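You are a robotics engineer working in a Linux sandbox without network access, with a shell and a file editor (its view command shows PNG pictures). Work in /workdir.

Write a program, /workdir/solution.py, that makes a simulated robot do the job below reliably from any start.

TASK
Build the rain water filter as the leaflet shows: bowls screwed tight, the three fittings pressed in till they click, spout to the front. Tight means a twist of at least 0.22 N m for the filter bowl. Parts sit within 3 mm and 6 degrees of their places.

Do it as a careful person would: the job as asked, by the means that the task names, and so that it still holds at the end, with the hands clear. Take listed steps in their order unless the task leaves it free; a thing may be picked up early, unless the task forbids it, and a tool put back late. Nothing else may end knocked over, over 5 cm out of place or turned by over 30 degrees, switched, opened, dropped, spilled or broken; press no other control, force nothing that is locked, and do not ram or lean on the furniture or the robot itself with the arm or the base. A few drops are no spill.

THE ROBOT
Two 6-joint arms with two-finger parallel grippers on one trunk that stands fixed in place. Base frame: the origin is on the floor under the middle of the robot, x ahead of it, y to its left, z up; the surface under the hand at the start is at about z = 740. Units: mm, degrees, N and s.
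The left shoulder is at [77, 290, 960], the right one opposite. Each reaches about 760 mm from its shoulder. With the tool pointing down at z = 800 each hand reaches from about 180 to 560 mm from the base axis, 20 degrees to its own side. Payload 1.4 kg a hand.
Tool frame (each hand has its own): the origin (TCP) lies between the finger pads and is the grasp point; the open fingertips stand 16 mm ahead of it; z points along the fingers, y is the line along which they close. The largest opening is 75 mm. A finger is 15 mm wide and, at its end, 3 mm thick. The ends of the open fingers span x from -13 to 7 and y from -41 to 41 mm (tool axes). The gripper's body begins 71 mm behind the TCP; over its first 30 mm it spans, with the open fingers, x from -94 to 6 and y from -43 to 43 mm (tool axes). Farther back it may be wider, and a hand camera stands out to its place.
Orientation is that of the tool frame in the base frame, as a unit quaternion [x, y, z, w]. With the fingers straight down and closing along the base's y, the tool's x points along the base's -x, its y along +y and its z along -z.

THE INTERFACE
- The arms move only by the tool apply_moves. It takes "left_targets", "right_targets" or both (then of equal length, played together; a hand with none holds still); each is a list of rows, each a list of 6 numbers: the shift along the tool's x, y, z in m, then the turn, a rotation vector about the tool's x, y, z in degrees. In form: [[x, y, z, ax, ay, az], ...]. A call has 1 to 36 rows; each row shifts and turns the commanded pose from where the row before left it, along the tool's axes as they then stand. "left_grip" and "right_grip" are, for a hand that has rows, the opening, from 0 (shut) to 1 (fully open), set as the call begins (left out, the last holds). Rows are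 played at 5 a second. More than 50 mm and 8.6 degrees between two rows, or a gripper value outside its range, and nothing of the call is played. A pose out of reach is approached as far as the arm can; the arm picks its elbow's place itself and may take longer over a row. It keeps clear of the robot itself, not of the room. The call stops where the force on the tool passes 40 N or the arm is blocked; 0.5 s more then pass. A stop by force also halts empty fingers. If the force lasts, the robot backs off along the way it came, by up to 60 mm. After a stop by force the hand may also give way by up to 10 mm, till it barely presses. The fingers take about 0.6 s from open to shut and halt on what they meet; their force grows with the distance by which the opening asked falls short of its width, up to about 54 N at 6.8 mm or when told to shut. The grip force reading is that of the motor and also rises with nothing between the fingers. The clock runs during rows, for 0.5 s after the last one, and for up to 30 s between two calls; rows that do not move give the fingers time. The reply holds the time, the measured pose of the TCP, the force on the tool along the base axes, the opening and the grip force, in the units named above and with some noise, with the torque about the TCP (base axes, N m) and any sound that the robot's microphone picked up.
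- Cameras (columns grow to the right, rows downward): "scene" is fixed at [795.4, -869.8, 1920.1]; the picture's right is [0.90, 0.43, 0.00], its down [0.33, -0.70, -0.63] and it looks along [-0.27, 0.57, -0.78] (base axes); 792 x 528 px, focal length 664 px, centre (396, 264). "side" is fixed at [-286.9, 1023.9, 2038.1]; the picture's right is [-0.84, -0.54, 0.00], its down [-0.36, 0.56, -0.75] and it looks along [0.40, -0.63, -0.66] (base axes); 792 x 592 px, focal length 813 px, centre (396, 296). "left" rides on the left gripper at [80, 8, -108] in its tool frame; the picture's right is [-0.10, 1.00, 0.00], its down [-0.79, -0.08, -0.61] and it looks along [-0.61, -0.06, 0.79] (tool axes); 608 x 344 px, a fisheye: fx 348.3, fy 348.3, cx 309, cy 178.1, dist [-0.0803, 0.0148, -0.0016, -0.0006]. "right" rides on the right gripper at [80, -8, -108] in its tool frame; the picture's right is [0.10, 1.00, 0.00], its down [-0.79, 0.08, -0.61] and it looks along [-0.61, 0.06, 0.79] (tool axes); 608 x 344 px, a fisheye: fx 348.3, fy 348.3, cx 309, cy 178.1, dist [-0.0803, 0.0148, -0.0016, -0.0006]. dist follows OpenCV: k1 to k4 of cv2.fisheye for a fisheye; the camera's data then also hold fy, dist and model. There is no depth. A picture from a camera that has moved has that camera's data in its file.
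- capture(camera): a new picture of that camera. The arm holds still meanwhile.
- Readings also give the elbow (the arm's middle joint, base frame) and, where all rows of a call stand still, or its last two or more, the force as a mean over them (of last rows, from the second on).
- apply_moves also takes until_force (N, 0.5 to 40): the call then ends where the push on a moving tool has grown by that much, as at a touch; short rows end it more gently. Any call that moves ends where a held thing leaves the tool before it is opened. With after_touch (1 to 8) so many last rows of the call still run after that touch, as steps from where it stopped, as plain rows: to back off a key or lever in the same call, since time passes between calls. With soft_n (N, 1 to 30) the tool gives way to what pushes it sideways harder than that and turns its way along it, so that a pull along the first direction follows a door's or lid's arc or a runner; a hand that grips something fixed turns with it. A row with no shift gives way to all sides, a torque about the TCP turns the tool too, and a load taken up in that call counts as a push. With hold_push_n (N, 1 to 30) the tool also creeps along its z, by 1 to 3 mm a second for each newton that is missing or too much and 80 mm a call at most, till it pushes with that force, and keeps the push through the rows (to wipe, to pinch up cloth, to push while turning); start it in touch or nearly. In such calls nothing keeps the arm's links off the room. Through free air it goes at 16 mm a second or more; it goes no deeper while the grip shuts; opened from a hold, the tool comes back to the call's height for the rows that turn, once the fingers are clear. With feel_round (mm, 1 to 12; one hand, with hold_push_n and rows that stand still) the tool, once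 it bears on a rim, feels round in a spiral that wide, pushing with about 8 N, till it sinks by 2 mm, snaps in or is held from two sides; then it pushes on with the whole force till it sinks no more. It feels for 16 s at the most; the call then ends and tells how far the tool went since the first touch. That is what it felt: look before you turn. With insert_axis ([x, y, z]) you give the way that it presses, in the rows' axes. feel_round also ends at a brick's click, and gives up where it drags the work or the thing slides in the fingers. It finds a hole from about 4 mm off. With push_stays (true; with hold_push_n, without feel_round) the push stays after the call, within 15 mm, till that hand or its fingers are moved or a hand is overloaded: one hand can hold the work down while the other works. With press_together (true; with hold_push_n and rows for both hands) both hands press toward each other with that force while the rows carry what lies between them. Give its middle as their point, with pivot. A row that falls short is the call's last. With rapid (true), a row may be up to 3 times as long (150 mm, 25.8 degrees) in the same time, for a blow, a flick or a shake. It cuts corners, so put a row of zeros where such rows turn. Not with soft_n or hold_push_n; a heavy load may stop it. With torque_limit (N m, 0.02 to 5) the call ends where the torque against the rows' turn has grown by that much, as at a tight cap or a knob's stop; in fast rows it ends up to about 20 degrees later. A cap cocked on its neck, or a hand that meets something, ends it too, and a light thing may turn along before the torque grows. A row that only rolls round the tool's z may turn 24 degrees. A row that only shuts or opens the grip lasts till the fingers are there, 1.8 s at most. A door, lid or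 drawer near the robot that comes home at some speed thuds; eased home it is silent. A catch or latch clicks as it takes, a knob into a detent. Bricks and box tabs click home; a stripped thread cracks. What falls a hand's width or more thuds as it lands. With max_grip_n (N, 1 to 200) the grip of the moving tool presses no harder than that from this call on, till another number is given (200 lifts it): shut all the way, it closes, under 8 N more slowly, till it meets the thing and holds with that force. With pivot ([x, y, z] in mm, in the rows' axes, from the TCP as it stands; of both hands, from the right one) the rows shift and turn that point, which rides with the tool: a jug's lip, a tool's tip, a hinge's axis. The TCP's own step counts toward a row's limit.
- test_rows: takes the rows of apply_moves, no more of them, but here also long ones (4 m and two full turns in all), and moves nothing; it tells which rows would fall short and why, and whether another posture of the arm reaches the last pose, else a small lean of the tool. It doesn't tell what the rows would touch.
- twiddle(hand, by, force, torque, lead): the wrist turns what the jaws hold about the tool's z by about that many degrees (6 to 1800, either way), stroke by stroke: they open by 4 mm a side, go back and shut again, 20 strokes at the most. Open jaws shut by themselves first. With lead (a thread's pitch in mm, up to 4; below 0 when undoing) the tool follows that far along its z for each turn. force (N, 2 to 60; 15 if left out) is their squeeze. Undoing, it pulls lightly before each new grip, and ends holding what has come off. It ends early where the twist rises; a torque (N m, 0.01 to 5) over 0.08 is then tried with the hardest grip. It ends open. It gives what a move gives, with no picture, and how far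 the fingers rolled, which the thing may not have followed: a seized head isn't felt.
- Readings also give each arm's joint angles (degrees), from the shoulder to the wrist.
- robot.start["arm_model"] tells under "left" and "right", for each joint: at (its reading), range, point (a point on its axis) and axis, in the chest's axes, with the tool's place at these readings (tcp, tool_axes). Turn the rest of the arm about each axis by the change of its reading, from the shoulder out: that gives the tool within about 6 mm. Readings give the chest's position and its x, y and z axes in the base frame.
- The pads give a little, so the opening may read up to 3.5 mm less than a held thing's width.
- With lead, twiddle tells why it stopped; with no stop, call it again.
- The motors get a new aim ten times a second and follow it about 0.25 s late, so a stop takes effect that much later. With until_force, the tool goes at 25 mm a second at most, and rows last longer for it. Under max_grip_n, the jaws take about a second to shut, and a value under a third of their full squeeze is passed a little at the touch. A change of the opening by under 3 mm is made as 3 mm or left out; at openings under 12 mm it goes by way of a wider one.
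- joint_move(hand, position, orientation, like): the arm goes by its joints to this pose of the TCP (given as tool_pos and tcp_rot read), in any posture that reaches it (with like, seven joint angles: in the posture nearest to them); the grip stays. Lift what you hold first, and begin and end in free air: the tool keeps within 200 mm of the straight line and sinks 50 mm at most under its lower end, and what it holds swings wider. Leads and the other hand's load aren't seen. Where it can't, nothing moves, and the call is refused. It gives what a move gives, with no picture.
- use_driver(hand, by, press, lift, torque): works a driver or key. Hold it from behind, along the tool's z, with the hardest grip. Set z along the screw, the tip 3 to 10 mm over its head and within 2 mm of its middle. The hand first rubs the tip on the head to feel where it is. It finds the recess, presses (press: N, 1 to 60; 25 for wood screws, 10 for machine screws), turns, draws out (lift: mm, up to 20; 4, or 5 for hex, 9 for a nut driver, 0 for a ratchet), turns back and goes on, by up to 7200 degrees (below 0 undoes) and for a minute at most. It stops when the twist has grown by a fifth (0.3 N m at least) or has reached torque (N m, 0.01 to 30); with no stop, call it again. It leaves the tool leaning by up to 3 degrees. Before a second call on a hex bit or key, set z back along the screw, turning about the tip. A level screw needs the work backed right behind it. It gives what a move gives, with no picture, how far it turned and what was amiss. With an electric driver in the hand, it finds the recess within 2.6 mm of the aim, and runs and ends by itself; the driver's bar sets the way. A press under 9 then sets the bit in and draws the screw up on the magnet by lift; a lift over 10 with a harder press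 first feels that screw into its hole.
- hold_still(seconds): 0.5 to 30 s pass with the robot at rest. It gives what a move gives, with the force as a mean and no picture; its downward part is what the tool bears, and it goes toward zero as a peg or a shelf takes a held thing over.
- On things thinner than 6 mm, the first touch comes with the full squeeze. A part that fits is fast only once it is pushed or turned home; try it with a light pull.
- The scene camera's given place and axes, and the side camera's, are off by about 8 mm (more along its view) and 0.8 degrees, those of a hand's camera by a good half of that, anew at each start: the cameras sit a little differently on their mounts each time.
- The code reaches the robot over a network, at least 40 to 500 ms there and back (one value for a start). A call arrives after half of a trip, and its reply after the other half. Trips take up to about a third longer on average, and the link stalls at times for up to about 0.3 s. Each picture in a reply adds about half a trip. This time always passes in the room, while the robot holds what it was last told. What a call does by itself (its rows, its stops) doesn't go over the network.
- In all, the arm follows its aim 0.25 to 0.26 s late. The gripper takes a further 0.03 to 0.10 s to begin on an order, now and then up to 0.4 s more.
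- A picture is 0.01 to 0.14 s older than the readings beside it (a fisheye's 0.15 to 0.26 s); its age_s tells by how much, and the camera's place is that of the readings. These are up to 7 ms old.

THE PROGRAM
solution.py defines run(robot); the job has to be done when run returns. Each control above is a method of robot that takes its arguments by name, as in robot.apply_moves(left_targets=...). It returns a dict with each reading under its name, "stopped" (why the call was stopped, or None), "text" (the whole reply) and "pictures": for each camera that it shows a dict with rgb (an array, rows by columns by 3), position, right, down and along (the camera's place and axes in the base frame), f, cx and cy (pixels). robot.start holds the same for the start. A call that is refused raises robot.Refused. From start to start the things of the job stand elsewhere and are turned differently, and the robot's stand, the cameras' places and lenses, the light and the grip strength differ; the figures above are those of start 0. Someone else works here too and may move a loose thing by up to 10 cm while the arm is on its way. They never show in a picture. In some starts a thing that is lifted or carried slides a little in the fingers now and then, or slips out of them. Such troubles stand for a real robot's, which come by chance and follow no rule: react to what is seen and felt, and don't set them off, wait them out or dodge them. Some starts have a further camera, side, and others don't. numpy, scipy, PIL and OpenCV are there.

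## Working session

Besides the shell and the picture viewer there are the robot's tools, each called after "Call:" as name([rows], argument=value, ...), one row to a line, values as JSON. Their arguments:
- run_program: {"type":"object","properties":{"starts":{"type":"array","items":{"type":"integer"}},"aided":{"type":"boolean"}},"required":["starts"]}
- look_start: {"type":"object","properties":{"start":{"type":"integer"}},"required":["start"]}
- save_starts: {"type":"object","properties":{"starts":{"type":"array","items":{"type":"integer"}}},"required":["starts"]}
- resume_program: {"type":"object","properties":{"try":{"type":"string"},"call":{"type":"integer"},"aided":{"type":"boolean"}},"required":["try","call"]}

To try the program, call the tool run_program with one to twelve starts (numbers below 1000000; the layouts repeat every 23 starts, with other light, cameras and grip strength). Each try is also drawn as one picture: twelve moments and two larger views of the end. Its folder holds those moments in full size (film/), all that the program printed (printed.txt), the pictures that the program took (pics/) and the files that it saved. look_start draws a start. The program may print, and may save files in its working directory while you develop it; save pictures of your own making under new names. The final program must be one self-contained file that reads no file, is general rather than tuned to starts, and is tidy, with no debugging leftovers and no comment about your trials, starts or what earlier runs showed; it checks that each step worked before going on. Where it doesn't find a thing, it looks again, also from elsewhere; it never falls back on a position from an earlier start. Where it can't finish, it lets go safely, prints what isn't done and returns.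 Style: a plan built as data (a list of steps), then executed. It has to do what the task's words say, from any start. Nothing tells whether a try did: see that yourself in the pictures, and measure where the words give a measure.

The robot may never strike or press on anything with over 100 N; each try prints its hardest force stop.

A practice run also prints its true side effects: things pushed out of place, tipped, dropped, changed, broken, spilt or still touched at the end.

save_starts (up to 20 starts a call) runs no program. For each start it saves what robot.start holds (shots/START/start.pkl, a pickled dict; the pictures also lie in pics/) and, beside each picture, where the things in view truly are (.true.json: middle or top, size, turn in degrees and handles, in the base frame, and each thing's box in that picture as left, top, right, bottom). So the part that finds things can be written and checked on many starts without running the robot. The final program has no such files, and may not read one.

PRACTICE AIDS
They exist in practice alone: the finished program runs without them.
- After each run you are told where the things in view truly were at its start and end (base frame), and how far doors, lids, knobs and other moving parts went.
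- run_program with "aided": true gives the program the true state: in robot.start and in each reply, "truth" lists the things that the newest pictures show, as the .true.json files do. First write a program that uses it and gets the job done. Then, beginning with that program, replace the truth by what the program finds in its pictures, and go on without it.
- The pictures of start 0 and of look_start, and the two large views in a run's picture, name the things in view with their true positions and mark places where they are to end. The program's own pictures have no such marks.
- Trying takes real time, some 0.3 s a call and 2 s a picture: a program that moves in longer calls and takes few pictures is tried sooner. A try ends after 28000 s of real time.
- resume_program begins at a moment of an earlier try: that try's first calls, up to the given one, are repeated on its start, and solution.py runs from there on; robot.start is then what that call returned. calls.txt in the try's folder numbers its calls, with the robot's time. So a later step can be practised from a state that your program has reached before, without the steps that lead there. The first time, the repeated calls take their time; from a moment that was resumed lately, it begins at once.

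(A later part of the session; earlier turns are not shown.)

```bash
cd /workdir; cat src/d_vision.py
```

```text
# ---------------------------------------------------------------- pictures

def lead(a, b):
    return (a - b) / (a + b + 0.03)


def hue(r, g, b):
    return (r - g) / np.maximum(r - b, 0.02)


def oddness(r, g, b):
    """How much a pixel differs from those around it, as on a mirror."""
    grey = np.log(r + g + b + 0.2)
    around = cv2.medianBlur(np.clip(grey * 60 + 100, 0, 255).astype(np.uint8), 51) / 60 - 100 / 60
    return np.maximum(np.abs(grey - around), 1.5 * cv2.morphologyEx(grey, cv2.MORPH_GRADIENT, np.ones((2, 2))))


# How much a pixel has a colour, from its red, green and blue as shares of the table's.
COLOURS = {
    'blue': lambda r, g, b: ramp(lead(b, r), 0.32, 0.5),
    'grey': lambda r, g, b: ramp(lead(b, r), 0.5, 0.32) * ramp(g, 0.26, 0.52),
    'hole': lambda r, g, b: ramp(g, 0.58, 0.35),
    'dark': lambda r, g, b: ramp(np.maximum(r, b), 0.75, 0.45),
    'black': lambda r, g, b: ramp(np.maximum(r, b), 0.6, 0.36),
    'white': lambda r, g, b: ramp(lead(b, r), 0.02, 0.07) * ramp(lead(b, r), 0.3, 0.2) * ramp(g, 0.45, 0.75),
    'glass': lambda r, g, b: ramp(lead(b, r), 0.02, 0.07) * ramp(lead(b, r), 0.45, 0.3) * ramp(g, 0.3, 0.5),
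    'red': lambda r, g, b: ramp(lead(r, g), 0.2, 0.33) * ramp(r, 0.2, 0.35),
    'orange': lambda r, g, b: ramp(lead(r, b), 0.2, 0.4) * ramp(hue(r, g, b), 0.6, 0.48) * ramp(r, 0.55, 0.9),
    'brass': lambda r, g, b: ramp(lead(r, b), 0.14, 0.3) * ramp(hue(r, g, b), 0.38, 0.28) * ramp(r, 0.2, 0.4),
    'wood': lambda r, g, b: ramp(lead(r, b), 0.04, 0.34) * ramp(r, 0.15, 0.3),
    'chrome': lambda r, g, b: ramp(cv2.GaussianBlur(oddness(r, g, b), (0, 0), 1), 0.1, 0.25),
}


class Shot:
    """A picture with the pose of its camera."""

    def __init__(self, picture, pose, tints):
        self.lens, self.pose = Lens(picture), pose
        rgb = picture['rgb'].astype(np.float32)
        some = rgb[::3, ::3].reshape(-1, 3) + 1
        top = some.max(1)
        some = some[(top - some.min(1) < 0.4 * top) & (some[:, 0] > some[:, 2]) & (top > 75)]
        if len(some) < 100:
            raise Trouble('the picture shows no table')
        tints.append(np.median(some / some[:, 1:2], 0))
        tint = np.median(tints, 0)
        apart = norm(some / some[:, 1:2] - tint)
        self.raw = rgb / (tint * np.median(some[apart <= max(0.06, np.percentile(apart, 10)), 1])).astype(np.float32)
        self.soft = cv2.GaussianBlur(self.raw, (0, 0), 0.7)
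        self.blind = np.zeros(rgb.shape[:2], np.uint8)
        self.maps, self.covers = {}, {}

    def map(self, colour):
        if colour not in self.maps:
            self.maps[colour] = COLOURS[colour](*np.moveaxis(self.soft, 2, 0))
        return self.maps[colour]

    def pixels(self, points):
        return self.lens.project(apply(inv(self.pose), points))

    def sees(self, points, border=4):
        pixels = self.pixels(points)
        return self.lens.inside(pixels, border) & (pick(self.blind, pixels) == 0)

    def paint(self, canvas, piece, T, value, corner=(0, 0)):
        """Fills the piece's silhouette; T is its pose in the camera."""
        points = apply(T, piece.polygon(inv(T)[:3, 3]))
        if len(points) and points[:, 2].max() > 0:
            cv2.fillPoly(canvas, [np.round((self.lens.project(points) - corner) * 8).astype(np.int32)], value, shift=3)

    def hide(self, pieces, T):
        for piece in pieces:
            self.paint(self.blind, piece, T, 1)
        self.blind = cv2.dilate(self.blind, np.ones((5, 5), np.uint8))

    def cover(self, scenery):
        """For each pixel, the height and the colour of the known thing that it shows."""
        step = 4
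        pixels = np.dstack(np.meshgrid(*[np.arange(1.5, n, step) for n in self.lens.size]))
        rays = self.lens.rays(pixels.reshape(-1, 2))
        reach, colours = np.full(len(rays), 1e7), np.full(len(rays), 'table', 'U8')
        for pieces, T in scenery:
            key = (id(pieces), T.tobytes())
            if key not in self.covers:
                _, colour, distance = first_hit([(pieces, inv(self.pose) @ T)], rays)
                where = np.nonzero(distance < 1e7)[0]
                self.covers[key] = (where, colour[where], distance[where])
            where, colour, distance = self.covers[key]
            nearer = distance < reach[where]
            reach[where[nearer]], colours[where[nearer]] = distance[nearer], colour[nearer]
        heights = np.where(reach < 1e7, self.pose[2, 3] + reach * (rays @ self.pose[2, :3]), 0)
        return heights.reshape(pixels.shape[:2]), colours.reshape(pixels.shape[:2])

    def usable(self, colour, height, cover):
        """The pixels that tell whether something of this colour is at this height."""
        heights, colours = cover
        free = (colours == 'table') | ((heights < height) & np.isin(colours, ('wood', 'blue')) & (colours != colour))
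        free = cv2.resize(free.astype(np.uint8), None, fx=4, fy=4, interpolation=cv2.INTER_NEAREST)
        return (cv2.erode(free, np.ones((5, 5), np.uint8))[:len(self.blind), :self.blind.shape[1]] > self.blind).astype(np.float32)

    def step_along(self, colour, pixels, normals, radius, blind=True):
        """How far along each normal the colour ends, and whether such an end is there."""
        s = np.arange(-radius - 2.5, radius + 2.51, 0.5)
        line = pixels[:, None] + s[:, None] * normals[:, None]
        total = np.cumsum(sample(self.map(colour), line), 1)
        drop = (2 * total[:, 5:-5] - total[:, :-10] - total[:, 10:]) / 5
        if blind:
            hidden = np.cumsum(sample(self.blind, line), 1)
            drop[hidden[:, 10:] > hidden[:, :-10]] = 0
        s = s[5:-5] + 0.25
        best = np.argmax(drop * (1 - 0.4 * (s / (radius + 1)) ** 2), 1)
        offset, found = s[best], drop[np.arange(len(best)), best] > (0.2 if colour == 'wood' else 0.35)
        across = normals[:, None, ::-1] * (1, -1)
        for _ in range(2):
            line = pixels[:, None] + (offset[:, None] + np.arange(-3, 3.01, 0.5))[..., None] * normals[:, None]
            profile = sum(sample(self.raw, line + a * across) for a in (-1, 0, 1))
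            outer = profile[:, -2:].mean(1)
            contrast = profile[:, :2].mean(1) - outer
            share = np.einsum('nsk,nk->ns', profile - outer[:, None], contrast) / (norm(contrast) ** 2 + 1e-6)[:, None]
            offset = offset + np.clip(share[:, 2:-2].sum(1) * 0.5 - 2.25, -1.5, 1.5)
        return offset, found & (np.abs(offset) < radius + 1)

    def match(self, pieces, T, radius, others=(), wanted=None, blind=True, slack=0.001):
        """Pairs the borders of a thing at T (in the camera) with the picture's."""
        points, normals, inner, outer = self.lens.borders(pieces, T, others)
        pixels = self.lens.project(apply(T, points))
        flip = ~np.isin(inner, list(COLOURS)) & np.isin(outer, [p.colour for p in pieces]) & (wanted is None)
        inner, normals = np.where(flip, outer, inner), np.where(flip[:, None], -normals, normals)
        use = np.isin(inner, list(COLOURS))
        if blind:
            use &= pick(self.blind, pixels) == 0
        if wanted:
            use &= wanted(points, inner, outer)
        found = np.zeros(len(points), bool)
        for colour in set(inner[use]):
            k = use & (inner == colour)
            offset, found[k] = self.step_along(colour, pixels[k], normals[k], radius, blind)
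            pixels[k] += offset[:, None] * normals[k]
        return Edges(self.lens, points[found], normals[found], pixels[found], int(use.sum()), slack)


@dataclass
class Edges:
    """Points of a thing, and where the picture has them across their borders; all may be off by slack pixels together."""
    lens: Lens
    points: np.ndarray
    normals: np.ndarray
    pixels: np.ndarray
    expected: int
    slack: float

    def errors(self, T):
        return np.sum((self.lens.project(apply(T, self.points)) - self.pixels) * self.normals, 1)

    def weighed(self, errors, scale):
        """The errors' weights, the covariance of the common offset, and what is left of the errors without it."""
        left = errors
        for widen in (3, 1.5, 1):
            weight = 0.25 / ((widen * scale) ** 2 + left ** 2)
            spread = np.linalg.inv(self.normals.T @ (self.normals * weight[:, None]) + np.eye(2) / self.slack ** 2)
            left = errors - self.normals @ spread @ self.normals.T @ (weight * errors)
        return weight, spread, left

    def agreeing(self, T):
        return int(np.sum(np.abs(self.weighed(self.errors(T), 0.7)[2]) < 1.2))

    def equations(self, T, pivot, scale):
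        """The normal equations for twisting the thing about the pivot; both poses are in the camera."""
        errors = self.errors(T)
        slope = np.transpose([(self.errors(shift(0.01 * axis) @ T) - errors) / 0.01 for axis in pivot[:3, :3].T])
        J = np.c_[slope, np.radians(np.cross(apply(inv(pivot) @ T, self.points), slope))]
        weight, spread, left = self.weighed(errors, scale)
        shared = J.T @ (self.normals * weight[:, None])
        return J.T @ (J * weight[:, None]) - shared @ spread @ shared.T, J.T @ (weight * left)


def align(views, pose, spread, radii, start=None, sense=1):
    """Moves a pose (whose errors have this covariance) till borders fit.

    Each view is a function of the pose, which gives the thing's and the pivot's poses in its camera, and a function
    that matches borders there; sense is -1 where the pose is the camera's. Returns the pose, the pictures' normal equations, the borders that agree and expected.
    """
    stiffness, best = np.linalg.inv(spread), pose if start is None else start
    for radius in radii:
        matches = [match(place(best)[0], radius) for place, match in views]
        for scale in (radius / 2, radius / 3, radius / 4):
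            parts = [m.equations(*place(best), max(scale, 0.5)) for m, (place, _) in zip(matches, views)]
            H, g = sum(p[0] for p in parts), sense * sum(p[1] for p in parts)
            step = -np.linalg.solve(H + stiffness, g + stiffness @ untwist(inv(pose) @ best))
            best, g = best @ twist(step), g + H @ step
    agreeing = sum(m.agreeing(place(best)[0]) for m, (place, _) in zip(matches, views))
    return best, H, g, agreeing, sum(m.expected for m in matches)


def spread_of(*sigmas):
    return np.diag(np.repeat(np.array(sigmas, float), 6 // len(sigmas)) ** 2)


def plan_view(shot, colour, height, xs, ys):
    """How much each point of a level plane shows this colour; nought where it is not in view."""
    points = np.stack(np.broadcast_arrays(xs[None], ys[:, None], height), -1)
    return sample(shot.map(colour), shot.pixels(points)) * shot.sees(points)


def find_manifold(shots):
    """The manifold's pose, roughly, from cameras that are only roughly known."""
    cell = 5.0
    xs, ys = np.arange(100, 1000, cell), np.arange(-800, 800, cell)
    blue = sum(plan_view(s, 'blue', TABLE + 25, xs, ys) for s in shots)
    u, v = np.meshgrid(np.arange(-130, 131, cell), np.arange(-270, 271, cell))
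    best = (0.0, None)
    for yaw in range(-20, 21, 4):
        x, y, _ = np.abs(np.moveaxis(apply(rz(-yaw), np.dstack([u, v, 0 * u])), -1, 0))
        shape = np.where((x < 45) & (y < 218), 1, np.where((x > 75) | (y > 235), -0.3, 0)).astype(np.float32)
        fit = cv2.matchTemplate(blue.astype(np.float32), shape, cv2.TM_CCORR) / np.sum(shape > 0) * (1 - abs(yaw) / 100)
        row, column = np.unravel_index(fit.argmax(), fit.shape)
        if fit.max() > max(best[0], 0.4):
            best = (fit.max(), shift(xs[column] + 130, ys[row] + 270, TABLE) @ rz(yaw))
    return best[1]


def aim_at_manifold(shot, body, pose):
    """The camera's pose, turned so that the manifold's body covers the picture's blue."""
    pad, size = 25, shot.lens.size // 4
    blue = cv2.resize((2 * shot.map('blue') - 1) * (shot.blind == 0), tuple(size), interpolation=cv2.INTER_AREA)
    rays = shot.lens.rays(np.dstack(np.meshgrid(*[np.arange(-pad, n + pad) * 4 + 1.5 for n in size])).reshape(-1, 2))
    best = (-np.inf, None)
    for roll in (-6, -3, 0, 3, 6):
        T = inv(pose) @ shot.pose @ rz(roll)
        covered = np.isfinite(body.hit(T[:3, 3], rays @ T[:3, :3].T)).reshape(size[::-1] + 2 * pad)
        fit = cv2.matchTemplate(covered.astype(np.float32), blue.astype(np.float32), cv2.TM_CCORR)
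        down, right = np.degrees((np.array(np.unravel_index(fit.argmax(), fit.shape)) - pad) * 4 / shot.lens.focal[0])
        if fit.max() > best[0]:
            best = (fit.max(), shot.pose @ rz(roll) @ ry(right) @ rx(-down))
    return best[1]


class Calibration:
    """Where an arm's tool and camera truly are, for given joint readings, learnt from pictures.

    The unknowns are a shift and lean of the arm's foot, the joints' offsets and the twist of the camera's mount.
    """
    PRIOR = np.array([25, 25, 15, 0.6, 1.5, 3, 1, 1, 3, 2, 3, 3, 3, 6, 0.4, 0.4, 0.4])
    PLAY = np.array([-0.19, -0.07, -0.03, -0.05, -0.08, -0.05])
    SCATTER = spread_of(0.6, 0.12)
    MIDDLE = shift(450, 0, 800)

    def __init__(self, hand):
        self.hand, self.values, self.spread = hand, np.zeros(17), np.diag(self.PRIOR ** 2)
        self.sightings, self.finger_sightings = [], []

    def foot(self, values):
        return self.MIDDLE @ twist(np.r_[values[:5], 0]) @ inv(self.MIDDLE)

    def mount(self, values=None):
        return nominal_mount(self.hand) @ twist((self.values if values is None else values)[11:])

    def tool(self, q, values=None):
        values = self.values if values is None else values
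        return self.foot(values) @ forward(self.hand, q + values[5:11])

    def joints(self, T):
        return inverse(self.hand, inv(self.foot(self.values)) @ T) - self.values[5:11]

    def handle(self, q, values=None):
        """A frame near the tool that is fixed to the camera."""
        return self.tool(q, values) @ self.mount(values) @ inv(nominal_mount(self.hand))

    def slopes(self, q, poses):
        """How far the handles lie from the poses, and how that changes with the unknowns."""
        def apart(values):
            T = inv(poses) @ self.handle(q, values)
            return np.c_[T[:, :3, 3], Rotation.from_matrix(T[:, :3, :3]).as_rotvec(degrees=True)]
        now = apart(self.values)
        return now, np.stack([(apart(self.values + d) - now) / 0.01 for d in 0.01 * np.eye(17)], -1)

    @staticmethod
    def loosened(H, g, scatter):
        keep = np.linalg.inv(np.eye(6) + H @ scatter)
        return keep @ H, keep @ g

    def solve(self):
        for _ in range(2):
            H, g = np.diag(self.PRIOR ** -2.0), self.values / self.PRIOR ** 2
            for mount, Hk, gk in self.finger_sightings:
                H[11:, 11:] += Hk
                g[11:] += gk + Hk @ untwist(inv(mount) @ self.mount())
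            if self.sightings:
                q, poses, Hs, gs = (np.array(a) for a in zip(*self.sightings))
                apart, J = self.slopes(q, poses)
                pull = gs + np.einsum('nij,nj->ni', Hs, apart)
                misfit = np.einsum('ni,nij,nj->n', pull, np.linalg.inv(Hs + 1e-3 * np.eye(6)), pull)
                trust = 1 / (1 + misfit / max(15, 3 * np.median(misfit)))
                H += np.einsum('n,nia,nij,njb->ab', trust, J, Hs, J, optimize=True)
                g += np.einsum('n,nia,ni->a', trust, J, pull)
            self.spread = np.linalg.inv(H)
            self.values = self.values - self.spread @ g

    def learn_mount(self, shot, opening):
        """Fits the camera's mount to the fingers in its picture."""
        fingers = gripper_pieces(opening)
        view = (lambda mount: (inv(mount), np.eye(4)),
                lambda T, radius: shot.match(fingers, T, radius, wanted=lambda p, *_: p[:, 2] > -54, blind=False))
        mount, H, g, agreeing, expected = align([view], nominal_mount(self.hand), spread_of(*self.PRIOR[11:]),
                                                (25, 16, 10, 6, 3, 2), self.mount(), -1)
        if agreeing > 0.5 * expected:
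            self.finger_sightings.append((mount, *self.loosened(H, g, spread_of(0.3, 0.1))))
            self.solve()

    def camera(self, q, sighting=None):
        """The camera's pose, with what its own picture says about it."""
        handle = self.handle(q)
        if sighting:
            _, pose, H, g = sighting
            handle = handle @ twist(-self.SCATTER @ (g + H @ untwist(inv(pose) @ handle)))
        return handle @ nominal_mount(self.hand)

    def learn(self, shot, q, manifold, others=()):
        """Fits the camera's pose to the manifold in its picture; returns the sighting, if there is one."""
        def wanted(points, inner, outer):
            return np.where(inner == 'blue', (points[:, 2] > 5) & (points[:, 2] < DECK + 0.1) & (outer == 'table'),
                            (inner == 'hole') | (outer == 'blue'))

        def match(T, radius):
            camera = manifold.pose @ inv(T)
            return shot.match(manifold.pieces, T, radius, [(p, inv(camera) @ at) for p, at in others], wanted)

        mount, handle = nominal_mount(self.hand), self.handle(q)
        J = self.slopes(q[None], handle[None])[1][0]
        spread = J @ self.spread @ J.T + self.SCATTER
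        doubt = math.sqrt(np.trace(spread[:3, :3])) + 4 * math.sqrt(np.trace(spread[3:, 3:]))
        start = aim_at_manifold(shot, manifold.pieces[0], manifold.pose) @ inv(mount) if doubt > 12 else handle
        view = (lambda P: (inv(P @ mount) @ manifold.pose, inv(mount)), match)
        radii = (20, 14, 9, 6, 3, 2) if doubt > 12 else (10, 6, 3, 2) if doubt > 4 else (6, 3, 2)
        handle, H, g, agreeing, expected = align([view], handle, 4 * spread, radii, start, -1)
        if agreeing < max(30, 0.55 * expected):
            return None
        self.sightings.append((q, handle, *self.loosened(H, g, self.SCATTER)))
        self.solve()
        return self.sightings[-1]
```

```bash
cd /workdir; cat src/dz_search.py
```

```text
# ---------------------------------------------------------------- finding things

CELL = 3.0


class Search:
    """Looks for things in a rectangle of the table, in level slices through what the pictures show."""

    def __init__(self, shots, low, high):
        self.shots = shots
        self.xs, self.ys = (np.arange(a, b, CELL) for a, b in zip(low, high))
        self.projections = {}

    def projection(self, height):
        if height not in self.projections:
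            points = np.stack(np.broadcast_arrays(self.xs[None], self.ys[:, None], height), -1).astype(np.float32)
            self.projections = {height: []}
            for shot in self.shots:
                coarse = apply(inv(shot.pose), cv2.resize(points, None, fx=0.25, fy=0.25, interpolation=cv2.INTER_AREA))
                weight = np.clip(300 / norm(coarse), 0, 1.5) ** 2 * (norm(coarse) < 750)
                fine = cv2.resize(np.dstack([shot.lens.project(coarse), weight]).astype(np.float32), points.shape[1::-1])
                self.projections[height].append((fine[..., :2].copy(), fine[..., 2]))
        return self.projections[height]

    def slice(self, colour, height, covers):
        """How well the pictures agree that each place at this height has the colour."""
        total, weights = 0.0, 0.12
        for shot, cover, (pixels, weight) in zip(self.shots, covers, self.projection(height)):
            usable = shot.usable(colour, height, cover)
            total = total + weight * cv2.remap(shot.map(colour) * usable, pixels, None, cv2.INTER_LINEAR)
            weights = weights + weight * cv2.remap(usable, pixels, None, cv2.INTER_LINEAR)
        return (total / weights) ** 2

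    def peaks(self, kind, pose, heights, slices):
        """The places, with how well they fit, where the slices look like the sections of a thing turned like this."""
        half = int(kind.radius / CELL) + 4
        offsets = np.dstack(np.meshgrid(*2 * [np.arange(-half, half + 1) * CELL]))
        fit, shares = 0, 0
        for height in heights:
            points = apply(inv(pose), np.dstack([offsets, np.full(offsets.shape[:2], height)]))
            for colour, section in sections(kind, points).items():
                around = cv2.dilate(section, np.ones((5, 5))) - section
                shape = section / section.sum() - around / around.sum()
                share = 0.5 if colour == 'chrome' else 1
                fit = fit + share * cv2.filter2D(slices(colour, height), -1, shape, borderType=cv2.BORDER_CONSTANT)
                shares += share
        fit = fit / shares
        rows, columns = np.nonzero((fit == cv2.dilate(fit, np.ones((9, 9)))) & (fit > max(0.08, fit.max() / 3)))
        return [(fit[r, c], shift(self.xs[c], self.ys[r], 0) @ pose) for r, c in zip(rows, columns)]

    def guesses(self, kind, rests, scenery, count):
        """For each rest, the poses that fit the slices best."""
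        covers = [shot.cover(scenery) for shot in self.shots]
        slices = functools.cache(lambda colour, height: self.slice(colour, height, covers))
        chosen = []
        for turned, on, heights in rests:
            symmetric = kind.round and abs(turned[2, 2]) > 0.999
            yaws = [0.0] if symmetric else np.arange(-45, 46, 3.0) if kind.radius > 90 else np.arange(0, 360, 10.0)
            peaks = [peak for yaw in yaws
                     for peak in self.peaks(kind, rz(yaw) @ kind.resting(turned, on), np.add(heights, TABLE + on), slices)]
            enough = len(chosen) + count
            for fit, pose in sorted(peaks, key=lambda peak: -peak[0])[:200]:
                if len(chosen) < enough and not any(alike(kind, pose, other, 12, 22) for _, other in chosen):
                    chosen.append((fit, pose))
        best = max([fit for fit, _ in chosen], default=0)
        return [(fit, pose) for fit, pose in chosen if fit > 0.45 * best]

    def find(self, kind, scenery, count=1, rests=None):
        """The best fits for so many things of a kind; fewer where the pictures show no more."""
        fits = []
        for fit, pose in self.guesses(kind, rests or kind.rests, scenery, 2 * count + 2):
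            views = best_views(kind, pose, self.shots)
            if views:
                spread = level_spread(kind, pose, 5, 2, 4 if kind.radius < 45 else 1.5, 10)
                fits.append((fit, fit_thing(kind, pose, spread, views, scenery, (10, 7, 4, 2.5, 2.5)[kind.radius < 45:])))
        found = []
        for _, fit in sorted(fits, key=lambda pair: -pair[0] - pair[1].share):
            if fit.share > 0.33 and len(found) < count and not any(alike(kind, fit.pose, f.pose, 40, 360) for f in found):
                found.append(fit)
        return found


def sections(kind, points):
    """For each colour that can be told, which of the points lie in a piece of it."""
    out = {}
    for piece in kind.pieces:
        low, high = piece.points.min(0) - 0.5, piece.points.max(0) + 0.5
        inside = ((points > low) & (points < high)).all(-1)
        inside[inside] = (points[inside] @ piece.normals.T + piece.offsets).max(-1, initial=-1) < 0.5
        if piece.colour in COLOURS and inside.any():
            out[piece.colour] = np.maximum(out.get(piece.colour, 0), inside.astype(np.float32))
    return out


def apart(kind, a, b):
    """The distance and the angle between two poses of a thing."""
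    angle = angle_between(a[..., :3, 2], b[..., :3, 2])
    if not kind.round:
        angle = np.maximum(angle, angle_between(a[..., :3, 0], b[..., :3, 0]))
    return norm(apply(a, kind.middle) - apply(b, kind.middle)), angle


def alike(kind, a, b, distance, angle):
    far, turned = apart(kind, a, b)
    return far < distance and turned < angle


def spread_about(pose, pivot, *sigmas):
    """The covariance, in a thing's own axes, of errors along and about the axes of another frame."""
    T = inv(pose) @ pivot
    A = np.kron(np.eye(2), T[:3, :3])
    A[:3, 3:] = np.radians(np.cross(T[:3, 3], T[:3, :3].T).T)
    return A @ spread_of(*sigmas) @ A.T


def level_spread(kind, pose, sideways, upward, lean, turn):
    return spread_about(pose, shift(apply(pose, kind.middle)), sideways, sideways, upward, lean, lean, turn)


@dataclass
class Fit:
    pose: np.ndarray
    spread: np.ndarray
    agreeing: int
    expected: int

    @property
    def share(self):
        return self.agreeing / (self.expected + 8)


def fit_thing(kind, pose, spread, shots, scenery, radii=(7, 4, 2.5, 2.5), slack=0.9):
    """Fits a thing's borders to those in the pictures, from a pose whose errors have this covariance."""
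    def view(shot):
        camera = inv(shot.pose)
        others = [(pieces, camera @ T) for pieces, T in scenery]
        scale = shot.lens.focal[0] / norm(apply(camera @ pose, kind.middle))
        return (lambda P: (camera @ P, camera @ P),
                lambda T, radius: shot.match(kind.pieces, T, max(2.5, radius * min(scale, 2.5)), others, slack=slack * scale))
    best, H, _, agreeing, expected = align([view(shot) for shot in shots], pose, spread, radii)
    return Fit(best, np.linalg.inv(H + np.linalg.inv(spread)), agreeing, expected)


def best_views(kind, pose, shots, count=4):
    """The pictures that show a thing largest, from different sides."""
    points, middle = apply(pose, kind.skin[::4]), apply(pose, kind.middle)
    eyes = np.array([shot.pose[:3, 3] for shot in shots]) - middle
    worth = np.array([shot.sees(points).mean() for shot in shots]) ** 2 / norm(eyes)
    chosen = []
    while len(chosen) < count and worth.max() > 1e-4:
        chosen.append(shots[worth.argmax()])
        worth = worth * np.clip(angle_between(eyes, eyes[worth.argmax()]) / 30, 0.3, 1) * (worth < worth.max())
    return chosen
```

```bash
cd /workdir; cat src/e_arm.py src/f_cell.py
```

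```text
# ---------------------------------------------------------------- an arm

class Arm:
    """One arm, steered by its joints; they are soft and lag behind their aim by their friction."""
    STIFFNESS = np.array([80.0, 80, 80, 10, 10, 10])
    RUN_UP = np.array([0.5, 0.8, 0.8, 1.2, 1.2, 1.2])

    def __init__(self, robot, hand):
        self.robot, self.hand, self.calibration = robot, hand, Calibration(hand)
        self.lag = {1: np.array([0.45, 1.15, 0.65, 0.85, 0.6, 0.55]), -1: np.array([-0.45, -1.6, -1.2, -0.85, -0.6, -0.55])}
        self.way, self.trim = np.ones(6), np.zeros(6)
        self.tints, self.held, self.grasp, self.sounds, self.synced = [], None, None, '', True
        self.read(robot.start)
        self.aim = self.reading.copy()

    def read(self, reply):
        q = np.delete(reply[self.hand + '_joint angles'], 2)
        J = np.radians(jacobian(self.hand, q)[:3])
        short = reply[self.hand + '_tool_pos'] - forward(self.hand, q)[:3, 3]
        self.reading = q + J.T @ np.linalg.solve(J @ J.T + np.eye(3), short)
        self.opening = float(reply[self.hand + '_opening'])
        self.force = np.array(reply.get(self.hand + '_mean force', reply[self.hand + '_contact_force']), float)
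        self.torque = np.array(reply[self.hand + '_torque'], float)
        self.sounds += ' '.join(line for line in reply.get('text', '').lower().splitlines() if line.startswith('heard'))

    @property
    def q(self):
        return self.reading + Calibration.PLAY * np.clip((self.aim - self.reading) / 0.3, -1, 1)

    @property
    def tool(self):
        return self.calibration.tool(self.q)

    def joints(self, T):
        return self.calibration.joints(T)

    def lead(self):
        return np.where(self.way > 0, self.lag[1], self.lag[-1]) + self.trim

    def play(self, aims, opening=None, **options):
        """Sends the joints through these aims, one a row."""
        poses, last = [forward(self.hand, self.aim)], self.aim
        steps = []
        for aim in np.clip(aims, Q_LOW + 0.3, Q_HIGH - 0.3):
            aim[2] = max(aim[2], 17.0)
            span = untwist(inv(forward(self.hand, last)) @ forward(self.hand, aim))
            count = int(max(norm(span[:3]) / 42, norm(span[3:]) / 7.5)) + 1
            steps += [last + (aim - last) * (k + 1) / count for k in range(count)]
            last = aim
        poses += list(forward(self.hand, steps))
        rows = [(untwist(inv(a) @ b) / (1000, 1000, 1000, 1, 1, 1)).tolist() for a, b in zip(poses, poses[1:])]
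        if opening is not None:
            options[self.hand + '_grip'] = float(np.clip(opening / 75, 0, 1))
        for k in range(0, len(rows), 36):
            reply = self.robot.apply_moves(**{self.hand + '_targets': rows[k:k + 36]}, **options)
            self.read(reply)
            self.aim = steps[k:k + 36][-1]
            if reply['stopped']:
                self.aim, self.synced = self.reading.copy(), False
                raise Trouble(f"the {self.hand} arm was stopped: {reply['stopped']}")

    def resync(self):
        """Makes the aim known again after a stop; the hand has to be in free air."""
        T = forward(self.hand, self.reading)
        aim = self.reading.copy()
        try:
            self.read(self.robot.joint_move(hand=self.hand, position=T[:3, 3].tolist(), like=np.insert(aim, 2, 0).tolist(),
                                            orientation=Rotation.from_matrix(T[:3, :3]).as_quat().tolist()))
            self.aim = aim
        except self.robot.Refused:
            pass
        self.synced = True

    def wait(self, rows=2, opening=None, **options):
        self.play([self.aim] * rows, opening, **options)

    def aims_for(self, postures, extra=0.0):
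        """Aims that lead the postures by the friction of the joints as they move."""
        aims, last = [], self.q
        for q in postures:
            moved = np.abs(q - last) > 0.12
            way = np.where(moved, np.sign(q - last), self.way)
            self.trim[way != self.way] = 0
            self.way, last = way, np.where(moved, q, last)
            aims.append(q + self.lead() + extra)
        return aims

    def follow(self, postures, opening=None, rest=2, **options):
        aims = self.aims_for(postures)
        self.play(aims + aims[-1:] * rest, opening, **options)

    def line(self, goal, step=8.0):
        """Postures along the straight line from where the tool is, slowing down at the end."""
        span = untwist(inv(self.tool) @ goal)
        count = int(max(norm(span[:3]), 4 * norm(span[3:])) / step) + 1
        shares = np.r_[np.arange(1, count), count - 0.55, count - 0.2, count] / count
        postures = self.joints(np.array([blend(self.tool, goal, s) for s in shares]))
        if leeway(postures).min() < 0:
            raise Trouble(f'a pose is out of reach of the {self.hand} arm')
        return postures

    def glide(self, goal, step=8.0, opening=None):
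        self.follow(self.line(goal, step), opening)

    def miss(self, goal, point=(0, 0, 0)):
        """How far a point of the tool lies from where it would be at the goal."""
        return apply(self.tool, point) - apply(goal, point)

    def settle(self, goal, back, point=(0, 0, 0), tolerance=1.0, tries=4):
        """Runs up to the goal from back (a shift), again and again till the point is close across that way."""
        q, start = self.joints(goal), self.joints(shift(back) @ goal)
        if min(leeway(q), leeway(start)) < 0:
            raise Trouble(f'a pose is out of reach of the {self.hand} arm')
        way = np.where(q >= start, 1, -1)
        start = q - way * np.maximum(np.abs(q - start), self.RUN_UP)
        trim = np.zeros(6)
        for attempt in range(tries):
            aims = self.aims_for([start, start])
            self.way, self.trim = way, trim
            self.play(aims + [start + (q - start) * s + self.lead() for s in (0.3, 0.55, 0.75, 0.9, 1, 1, 1)])
            error = np.clip(q - self.q, -1, 1)
            for sign, lag in self.lag.items():
                lag += 0.15 * (error + trim) * (way == sign)
            trim = 0.85 * trim + (0.65 if attempt == 0 else 0.4) * error
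            self.trim = self.aim - q - np.where(way > 0, self.lag[1], self.lag[-1])
            miss = self.miss(goal, point)
            if norm(np.cross(miss, unit(back))) < tolerance * (1 + 0.15 * attempt) and norm(miss) < 3 * tolerance:
                break

    def bend_for(self, force, point, torque=(0, 0, 0)):
        """How much farther the joints have to aim for the tool to exert this force at a place, and this torque."""
        J = jacobian(self.hand, self.reading)
        moment = np.cross(point - self.tool[:3, 3], force) / 1000 + torque
        return np.degrees((J[:3].T @ force / 1000 + J[3:].T @ moment) / self.STIFFNESS)


# ---------------------------------------------------------------- the work place

def gripper_balls(opening):
    """Balls that fill the gripper, its wrist and its camera: x, y, z and radius in the tool frame."""
    balls = []
    for z in (14.5, 10, 4, -3, -11, -20, -30, -41, -52):
        near, far, inner, outer = (np.interp(-z, -FINGER[:, 0], FINGER[:, k]) for k in (1, 2, 3, 5))
        r = (outer - inner) / 2
        balls += [(x, side * (opening / 2 + inner + r), z, r) for side in (1, -1)
                  for x in np.linspace(near - r, far + r, int((near - far) / max(5, 1.6 * r)) + 1)]
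    wide = max(opening / 2 + 15, 43)
    balls += [(x, y, -70, 13) for x in (-80, -61, -42, -22, -3) for y in np.linspace(-wide, wide, 6)]
    balls += [(x, y, -90, 20) for x in (-73, -42, -10) for y in (-22, 22)]
    balls += [(-44, 0, z, r) for z, r in ((-118, 32), (-145, 34), (-175, 42))]
    return np.array(balls + [(x, 0, -126, 9) for x in (0, 17, 34, 51)] + [(83, y, -121, 22) for y in (-8, 8)])


def gaps(points, radii, obstacles, far=60.0):
    """The least gap between each set of balls and the obstacles, given as (pieces, pose)."""
    least = np.minimum((points[..., 2] - radii).min(1) - TABLE, far)
    for pieces, T in obstacles:
        local = apply(inv(T), points)
        for piece in pieces:
            low, high = piece.points.min(0), piece.points.max(0)
            rough = norm(np.maximum(np.maximum(low - local, local - high), 0))
            row, ball = np.nonzero(rough - radii < np.maximum(least, 0)[:, None])
            exact = (local[row, ball] @ piece.normals.T + piece.offsets).max(1, initial=-np.inf)
            np.minimum.at(least, row, np.where(exact > 0, np.maximum(exact, rough[row, ball]), exact) - radii[ball])
    return least


@dataclass(eq=False)
class Thing:
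    kind: object
    pose: np.ndarray = None
    spread: np.ndarray = field(default_factory=lambda: spread_of(4, 3))
    place: np.ndarray = None
    done: bool = False

    @property
    def pieces(self):
        return self.kind.pieces


class Cell:
    """The robot and what it knows of the things before it."""
    PLATFORM = [block('dark', (-100, 200), (-460, 460), (820, 900))]

    def __init__(self, robot):
        self.robot = robot
        self.arms = {hand: Arm(robot, hand) for hand in SIDE}
        self.manifold, self.things, self.unknown = None, [], []
        self.random = np.random.default_rng(0)

    def other(self, arm):
        return next(a for a in self.arms.values() if a is not arm)

    def standing(self, *but):
        held = [arm.held for arm in self.arms.values()]
        return [t for t in [self.manifold, *self.things] if t.pose is not None and t not in but and t not in held]

    def scenery(self, *but):
        return [(t.pieces, t.pose) for t in self.standing(*but)]

    # -- moving

    def clearance(self, arm, q, opening=None, but=(), load=True, extra=()):
        """The least gap, for each posture, between the arm with its load and anything else."""
        q = np.atleast_2d(q)
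        balls = gripper_balls(arm.opening if opening is None else opening)
        if load and arm.held:
            filling = arm.held.kind.balls
            balls = np.vstack([balls, np.c_[apply(arm.grasp, filling[:, :3]), filling[:, 3]]])
        frames = [arm.calibration.foot(arm.calibration.values) @ T for T in links(arm.hand, q + arm.calibration.values[5:11])]
        elbow, wrist = frames[2][:, :3, 3], frames[3][:, :3, 3]
        fore = np.stack([wrist + (elbow - wrist) * s for s in (0, 0.25, 0.5)], 1)
        points = np.concatenate([apply(frames[6], balls[:, :3]), fore], 1)
        obstacles = self.scenery(*but) + self.unknown + [(self.PLATFORM, np.eye(4)), *extra]
        return gaps(points, np.r_[balls[:, 3], 45, 45, 40], obstacles)

    def path(self, arm, corners, step):
        postures = []
        for a, b in zip(corners, corners[1:]):
            count = int(np.abs((b - a) * (9, 10, 7, 5, 4, 4)).max() / step) + 1
            postures += [a + (b - a) * (k + 1) / count for k in range(count)]
        return np.array(postures)

    def route(self, arm, goal):
        """Corners of a way through free air to a posture."""
        start = arm.q
        ends = self.clearance(arm, [start, goal])
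        lifts = [np.array([0, -a, -b, 0, 0, 0]) for a, b in ((0, 0), (7, 0), (14, 0), (24, -4), (36, -10), (12, 14))]
        ways = sorted(((a, b) for a in lifts for b in lifts), key=lambda pair: np.abs(pair).sum())
        ways = [[start + a, goal + b] for a, b in ways]
        ways += [[start + a, (start + goal) / 2 + lifts[3] + self.random.normal(0, 15, 6), goal + b]
                 for a in lifts[1:] for b in lifts[1:]]
        best = (-np.inf, None)
        for middle in ways:
            corners = [start, *middle, goal]
            postures = self.path(arm, corners, 16)
            if leeway(postures).min() < min(1, leeway(start), leeway(goal)) - 0.01:
                continue
            tips = forward(arm.hand, np.vstack([start, postures, goal]))[:, :3, 3]
            need = np.minimum(25, np.minimum(ends[0] - 2 + 0.2 * norm(tips[1:-1] - tips[0]),
                                             ends[1] - 2 + 0.2 * norm(tips[1:-1] - tips[-1])))
            spare = (self.clearance(arm, postures) - need).min()
            if spare > best[0]:
                best = (spare, corners)
            if spare >= 0:
                break
        if best[0] < -12:
            raise Trouble(f'no free way for the {arm.hand} arm')
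        return best[1]

    def travel(self, arm, goal, opening=None):
        """Takes the arm to a posture, after moving the other one out of the way."""
        if not np.allclose(goal, self.rest_posture(arm)):
            self.park(self.other(arm))
        if not arm.synced:
            arm.resync()
        corners = self.route(arm, goal)
        postures = self.path(arm, corners, 7.5)
        pace = np.where(self.clearance(arm, postures) > 45, 4, 2)
        chosen, k = [], 0
        while k < len(postures) - 1:
            chosen.append(postures[k])
            k += pace[k:k + 6].min()
        arm.follow(chosen + [goal], opening)

    @staticmethod
    def rest_posture(arm):
        return np.array([-38.0, 0, 95, 75, 90, 0])

    def park(self, arm):
        if np.abs(arm.q - self.rest_posture(arm)).max() > 6:
            self.travel(arm, self.rest_posture(arm))

    # -- looking

    def look(self, arm):
        """Takes a picture with the hand's camera, and learns from the manifold in it."""
        picture = self.robot.capture(camera=arm.hand)['pictures'][arm.hand]
        calibration, q = arm.calibration, arm.q
        shot = Shot(picture, calibration.camera(q), arm.tints)
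        if len(calibration.finger_sightings) < 3 and not arm.held:
            calibration.learn_mount(shot, arm.opening)
        shot.pose = calibration.camera(q)
        shot.hide(gripper_pieces(arm.opening), inv(calibration.mount()))
        others = self.scenery(self.manifold) + ([(arm.held.pieces, arm.tool @ arm.grasp)] if arm.held else [])
        deck = apply(self.manifold.pose, np.transpose(grid([-40, 40], np.linspace(-210, 210, 8), [DECK])))
        sighting = calibration.learn(shot, q, self.manifold, others) if shot.sees(deck).sum() >= 4 else None
        shot.arm, shot.q, shot.sighting = arm, q, sighting
        shot.pose = calibration.camera(q, sighting)
        return shot

    def viewpoint(self, arm, target, azimuth, depression, distance, roll=0.0):
        """A free posture from which the camera sees the target past the fingers, as nearly as can be from there."""
        a, d, r = grid(np.arange(-60, 61, 15), np.arange(-30, 31, 10), np.array([1, 1.15, 1.3, 1.55, 1.9]))
        cost = np.abs(a) / 30 + np.abs(d) / 15 + (r - 1) * 5
        sight = shift(target) @ rz(azimuth + a) @ ry(np.clip(depression + d, 12, 88) + 90) @ rz(90.0 + roll)
        cameras = sight @ shift(0, 0, -distance * r) @ rx(-13.0)
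        postures = arm.joints(cameras @ inv(arm.calibration.mount()))
        order = [k for k in np.argsort(cost) if leeway(postures[k]) > 4]
        for k in order[:120]:
            if self.in_sight(cameras[k], target) and self.clearance(arm, postures[k])[0] > 22:
                return postures[k]
        return None

    def in_sight(self, camera, target):
        eye = camera[:3, 3]
        reach = norm(target - eye) - 45
        for pieces, T in self.scenery():
            local, ray = apply(inv(T), eye), unit(target - eye) @ T[:3, :3]
            if any(piece.hit(local, ray[None])[0] < reach for piece in pieces):
                return False
        return True

    def bearing(self, arm, point):
        return heading(point - (60, 300 * SIDE[arm.hand], 0))

    def calibrate(self, arm):
        """Looks at the manifold from several sides; returns the pictures."""
        s, shots = SIDE[arm.hand], []
        for y, azimuth, depression, distance, roll in ((30, -10, 50, 400, 0), (130, -35, 55, 300, 10), (150, 15, 35, 300, -12),
                                                       (-20, -50, 28, 300, -8), (0, 5, 42, 260, 14), (-110, -30, 35, 330, 0)):
            target = apply(self.manifold.pose, (0, y * s, DECK))
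            posture = self.viewpoint(arm, target, azimuth * s, depression, distance, roll)
            if posture is not None:
                self.travel(arm, posture)
                shots.append(self.look(arm))
        if len(arm.calibration.sightings) < 3:
            raise Trouble(f'the {arm.hand} camera does not make out the manifold')
        return shots

    def table_points(self):
        x, y, _ = self.manifold.pose[:3, 3]
        points = np.transpose(grid(np.arange(x - 260, x + 240, 30), np.arange(y - 570, y + 600, 30), [TABLE + 15]))
        behind = (points[:, 0] > x + 130) & (np.abs(points[:, 1] - y + 55) < 190)
        return points[~behind & (norm(np.abs(points[:, :2]) - (60, 300)) < 690)]

    def sweep(self, arm, points, wanted, model):
        """Yields pictures till each point on the arm's side has been seen as often as wanted says."""
        s = SIDE[arm.hand]
        radius, swing, height, tilt, roll = grid([200, 280, 360, 440], np.arange(-60, 61, 12), [930, 1010], [0, 18, 36], [-35, 0, 35])
        spots = np.c_[60 + radius * np.cos(np.radians(swing)), 300 * s + radius * np.sin(np.radians(swing)), height]
        postures = arm.joints(tool_pose(spots, swing + roll, tilt))
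        postures = postures[leeway(postures) > 5]
        postures = postures[self.clearance(arm, postures) > 25]
        seen = apply(inv(arm.calibration.tool(postures) @ arm.calibration.mount()), points)
        pixels = model.lens.project(seen)
        blind = cv2.dilate(model.blind, np.ones((25, 25), np.uint8))
        covers = model.lens.inside(pixels, 22) & (pick(blind, pixels) == 0) & (norm(seen) < 520)
        for _ in range(7):
            gain = covers @ (np.maximum(wanted, 0) ** 2 * (points[:, 1] * s > -60))
            best = np.argmax(gain / (1 + np.abs(postures - arm.q).max(1) / 300))
            if gain[best] < 12:
                return
            self.travel(arm, postures[best])
            wanted -= covers[best]
            covers[np.abs(postures - postures[best]).max(1) < 20] = False
            yield self.look(arm)
```

```bash
cd /workdir; cat dev/x_base.py dev/lib.py dev/e6.py dev/t10.py
```

```text
import pickle, time
_out = open('out.txt', 'w')
_print = print
def print(*a): _print(*a, file=_out, flush=True)
np.set_printoptions(precision=2, suppress=True, linewidth=190)
import glob,sys,pickle,os
_n=os.environ.get('UPTO','z')
exec(compile(''.join(open(f).read() for f in sorted(glob.glob('/workdir/src/*.py')) if os.path.basename(f)[0]<=_n),'/workdir/dev/_all.py','exec'))
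open('/workdir/dev/_all.py','w').write(''.join(open(f).read() for f in sorted(glob.glob('/workdir/src/*.py'))))
from PIL import Image
np.set_printoptions(precision=2,suppress=True,linewidth=190)
def tile(ims,cols,out='/workdir/v/a.png'):
    ims=list(ims)+[0*ims[0]]*(-len(ims)%cols)
    Image.fromarray(np.vstack([np.hstack(ims[i:i+cols]) for i in range(0,len(ims),cols)])).save(out)
def dots(im,uv,scale,col=(255,255,0)):
    for u,v in (uv+.5)*scale-.5: cv2.circle(im,(int(round(u)),int(round(v))),0 if scale<2 else 1,col,-1)
import json
def true_manifold(M): return shift(490+50*round((M[0,3]-490)/50),10+50*round((M[1,3]-10)/50),740)
def load_shots(run):
    """shots with poses in the true base frame"""
    M,truth,S=pickle.load(open(f'/workdir/runs/{run}/shots.pkl','rb'));Mt=true_manifold(M);out=[];tints={h:[] for h in SIDE}
    for d in S:
        s=Shot(d['pic'],Mt@inv(M)@d['pose'],tints[d['hand']]);s.hide(gripper_pieces(d['opening']),inv(d['mount']));s.rgb=d['pic']['rgb'];s.truth=d['truth'];s.sighted=d['sighted'];s.hand=d['hand'];out.append(s)
    return Mt,truth,out
def crop(s,p,half_mm,size=300,things=(),gamma=1):
    """upright virtual pinhole crop about a point"""
    eye=s.pose[:3,3];V=frame(eye,p-eye,np.cross(p-eye,UP));k=half_mm/norm(p-eye)
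    a=(np.arange(size)+.5-size/2)/(size/2)*k;u,v=np.meshgrid(a,a)
    im=cv2.remap(s.rgb,*[np.ascontiguousarray(x,'f4') for x in np.moveaxis(s.pixels(apply(V,np.dstack([u,v,1+0*u]))),-1,0)],cv2.INTER_CUBIC)
    if gamma!=1: im=(255*(im/255.)**gamma).astype('u1')
    for pieces,T in things:
        P=s.lens.borders(pieces,inv(s.pose)@T,spacing=2.5)[0] if isinstance(pieces,list) else pieces
        X=apply(inv(V)@T,P)
        for x,y in X[:,:2]/X[:,2:]/k*size/2+size/2-.5: cv2.circle(im,(int(round(x)),int(round(y))),0,(255,0,255),-1)
    return im
def nearest(S,p,n=2):
    ok=[s for s in S if s.sees(p+np.array([[0,0,0],[14,0,0],[-14,0,0],[0,14,0],[0,-14,0]]),12).all()]
    return sorted(ok,key=lambda s:norm(s.pose[:3,3]-p))[:n]
RUNS=['010_start0','010_start6','010_start10','011_start7','011_start8','011_start11','011_start16','011_start20','011_start22']
def all_truth(T,S):
    out=list(T)
    for s in S:
        for t in s.truth or []:
            old=[o for o in out if o['name']==t['name'] and norm(np.array(o['centre'])-t['centre'])<5]
            if not old:out.append(t)
    return out
import types
def dump(cell,shots,name='shots.pkl'):
    pickle.dump((cell.manifold.pose,cell.robot.start.get('truth'),[dict(pic=s.pic,pose=s.arm.calibration.camera(s.q,s.sighting),hand=s.arm.hand,mount=s.arm.calibration.mount(),opening=s.opening,truth=s.truth,sighted=s.sighting is not None) for s in shots]),open(name,'wb'))
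class Spy:
    def __init__(s,r): s.r=r
    def __getattr__(s,n): return getattr(s.r,n)
    def capture(s,**k):
        s.cap=s.r.capture(**k);return s.cap
_look=Cell.look
def look(self,arm):
    sh=_look(self,arm);sh.pic=self.robot.cap['pictures'][arm.hand];sh.truth=self.robot.cap.get('truth');sh.opening=arm.opening
    c=arm.calibration
    print('look',arm.hand,sh.sighting is not None,None if sh.sighting is None else untwist(inv(sh.sighting[1])@c.handle(sh.q)));return sh
Cell.look=look
def run(robot):
    cell=Cell(Spy(robot))
    M=find_manifold([Shot(p,stated_pose(p),[]) for p in robot.start['pictures'].values()])
    cell.manifold=Thing(types.SimpleNamespace(pieces=manifold_pieces()),M)
    cell.unknown=[([block('',(-300,300),(-700,700),(0,100)),block('',(125,400),(-300,200),(0,290))],M)]
    shots=[];pts=cell.table_points();want=np.full(len(pts),2)
    try:
        for arm in cell.arms.values():
            arm.calibration.learn_mount(Shot(robot.start['pictures'][arm.hand],None,arm.tints),75.)
            new=cell.calibrate(arm);shots+=new
            for s in new:want-=s.sees(pts,22)&(norm(pts-s.pose[:3,3])<520)&(s is new[0] or s is new[2])
            shots+=list(cell.sweep(arm,pts,want,new[0]))
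            print(arm.calibration.values,np.sqrt(np.diag(arm.calibration.spread)),np.bincount(np.maximum(want,0)))
        for t in robot.start['truth']:
            if t['name'] in('hose tail','pressure gauge','outlet spout','pleated cartridge') or (t['name']=='filter bowl' and t['tilt']>20):
                p=np.array(t['centre']);arm=cell.arms['left' if p[1]>0 else 'right']
                for da,dep in((-35,35),(30,55)):
                    q=cell.viewpoint(arm,p,cell.bearing(arm,p)+da,dep,190)
                    if q is not None: cell.travel(arm,q);shots.append(cell.look(arm))
        for arm in cell.arms.values():print(arm.calibration.values)
    finally: dump(cell,shots)
exec(open('/workdir/dev/lib.py').read())
import time
NAMES={'seal':'rubber seal','bowl':'filter bowl','gauge':'pressure gauge','spout':'outlet spout'}
for r in [RUNS[int(a)] for a in sys.argv[1:]]:
    M,T,S=load_shots(r);T=all_truth(T,S);scen=[(MANIFOLD.pieces,M)];found=[];t0=time.time();txt=''
    se=Search(S,(M[0,3]-330,M[1,3]-640),(M[0,3]+390,M[1,3]+640))
    for kind,n in [(LEAFLET,1),(BOWL,3),*[(k,1) for k in CARTRIDGES.values()],(SEAL_REST,1),(HOLDER,1),(SEAL,3),(HOSE_TAIL,1),(GAUGE,1),(SPOUT,1)]:
        F=se.find(kind,scen,n);txt+=' '+kind.name[:5]+'!'*(n-len(F))
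        for f in F:
            c=apply(f.pose,kind.middle);tr=min([t for t in T if t['name']==NAMES.get(kind.name,kind.name)],key=lambda t:norm(c-t['centre']))
            txt+=' %d/%.0f'%(100*f.share,norm(c-tr['centre']));dt=angle_between(f.pose[:3,2],UP)-tr['tilt']
            if abs(dt)>3:txt+='t%d'%dt
        scen+=[(kind.pieces,f.pose) for f in F];found+=[(kind.name,f.pose) for f in F]
    print(r[4:],'%ds'%(time.time()-t0),txt)
    pickle.dump(found,open(f'/workdir/runs/{r}/found.pkl','wb'))
```

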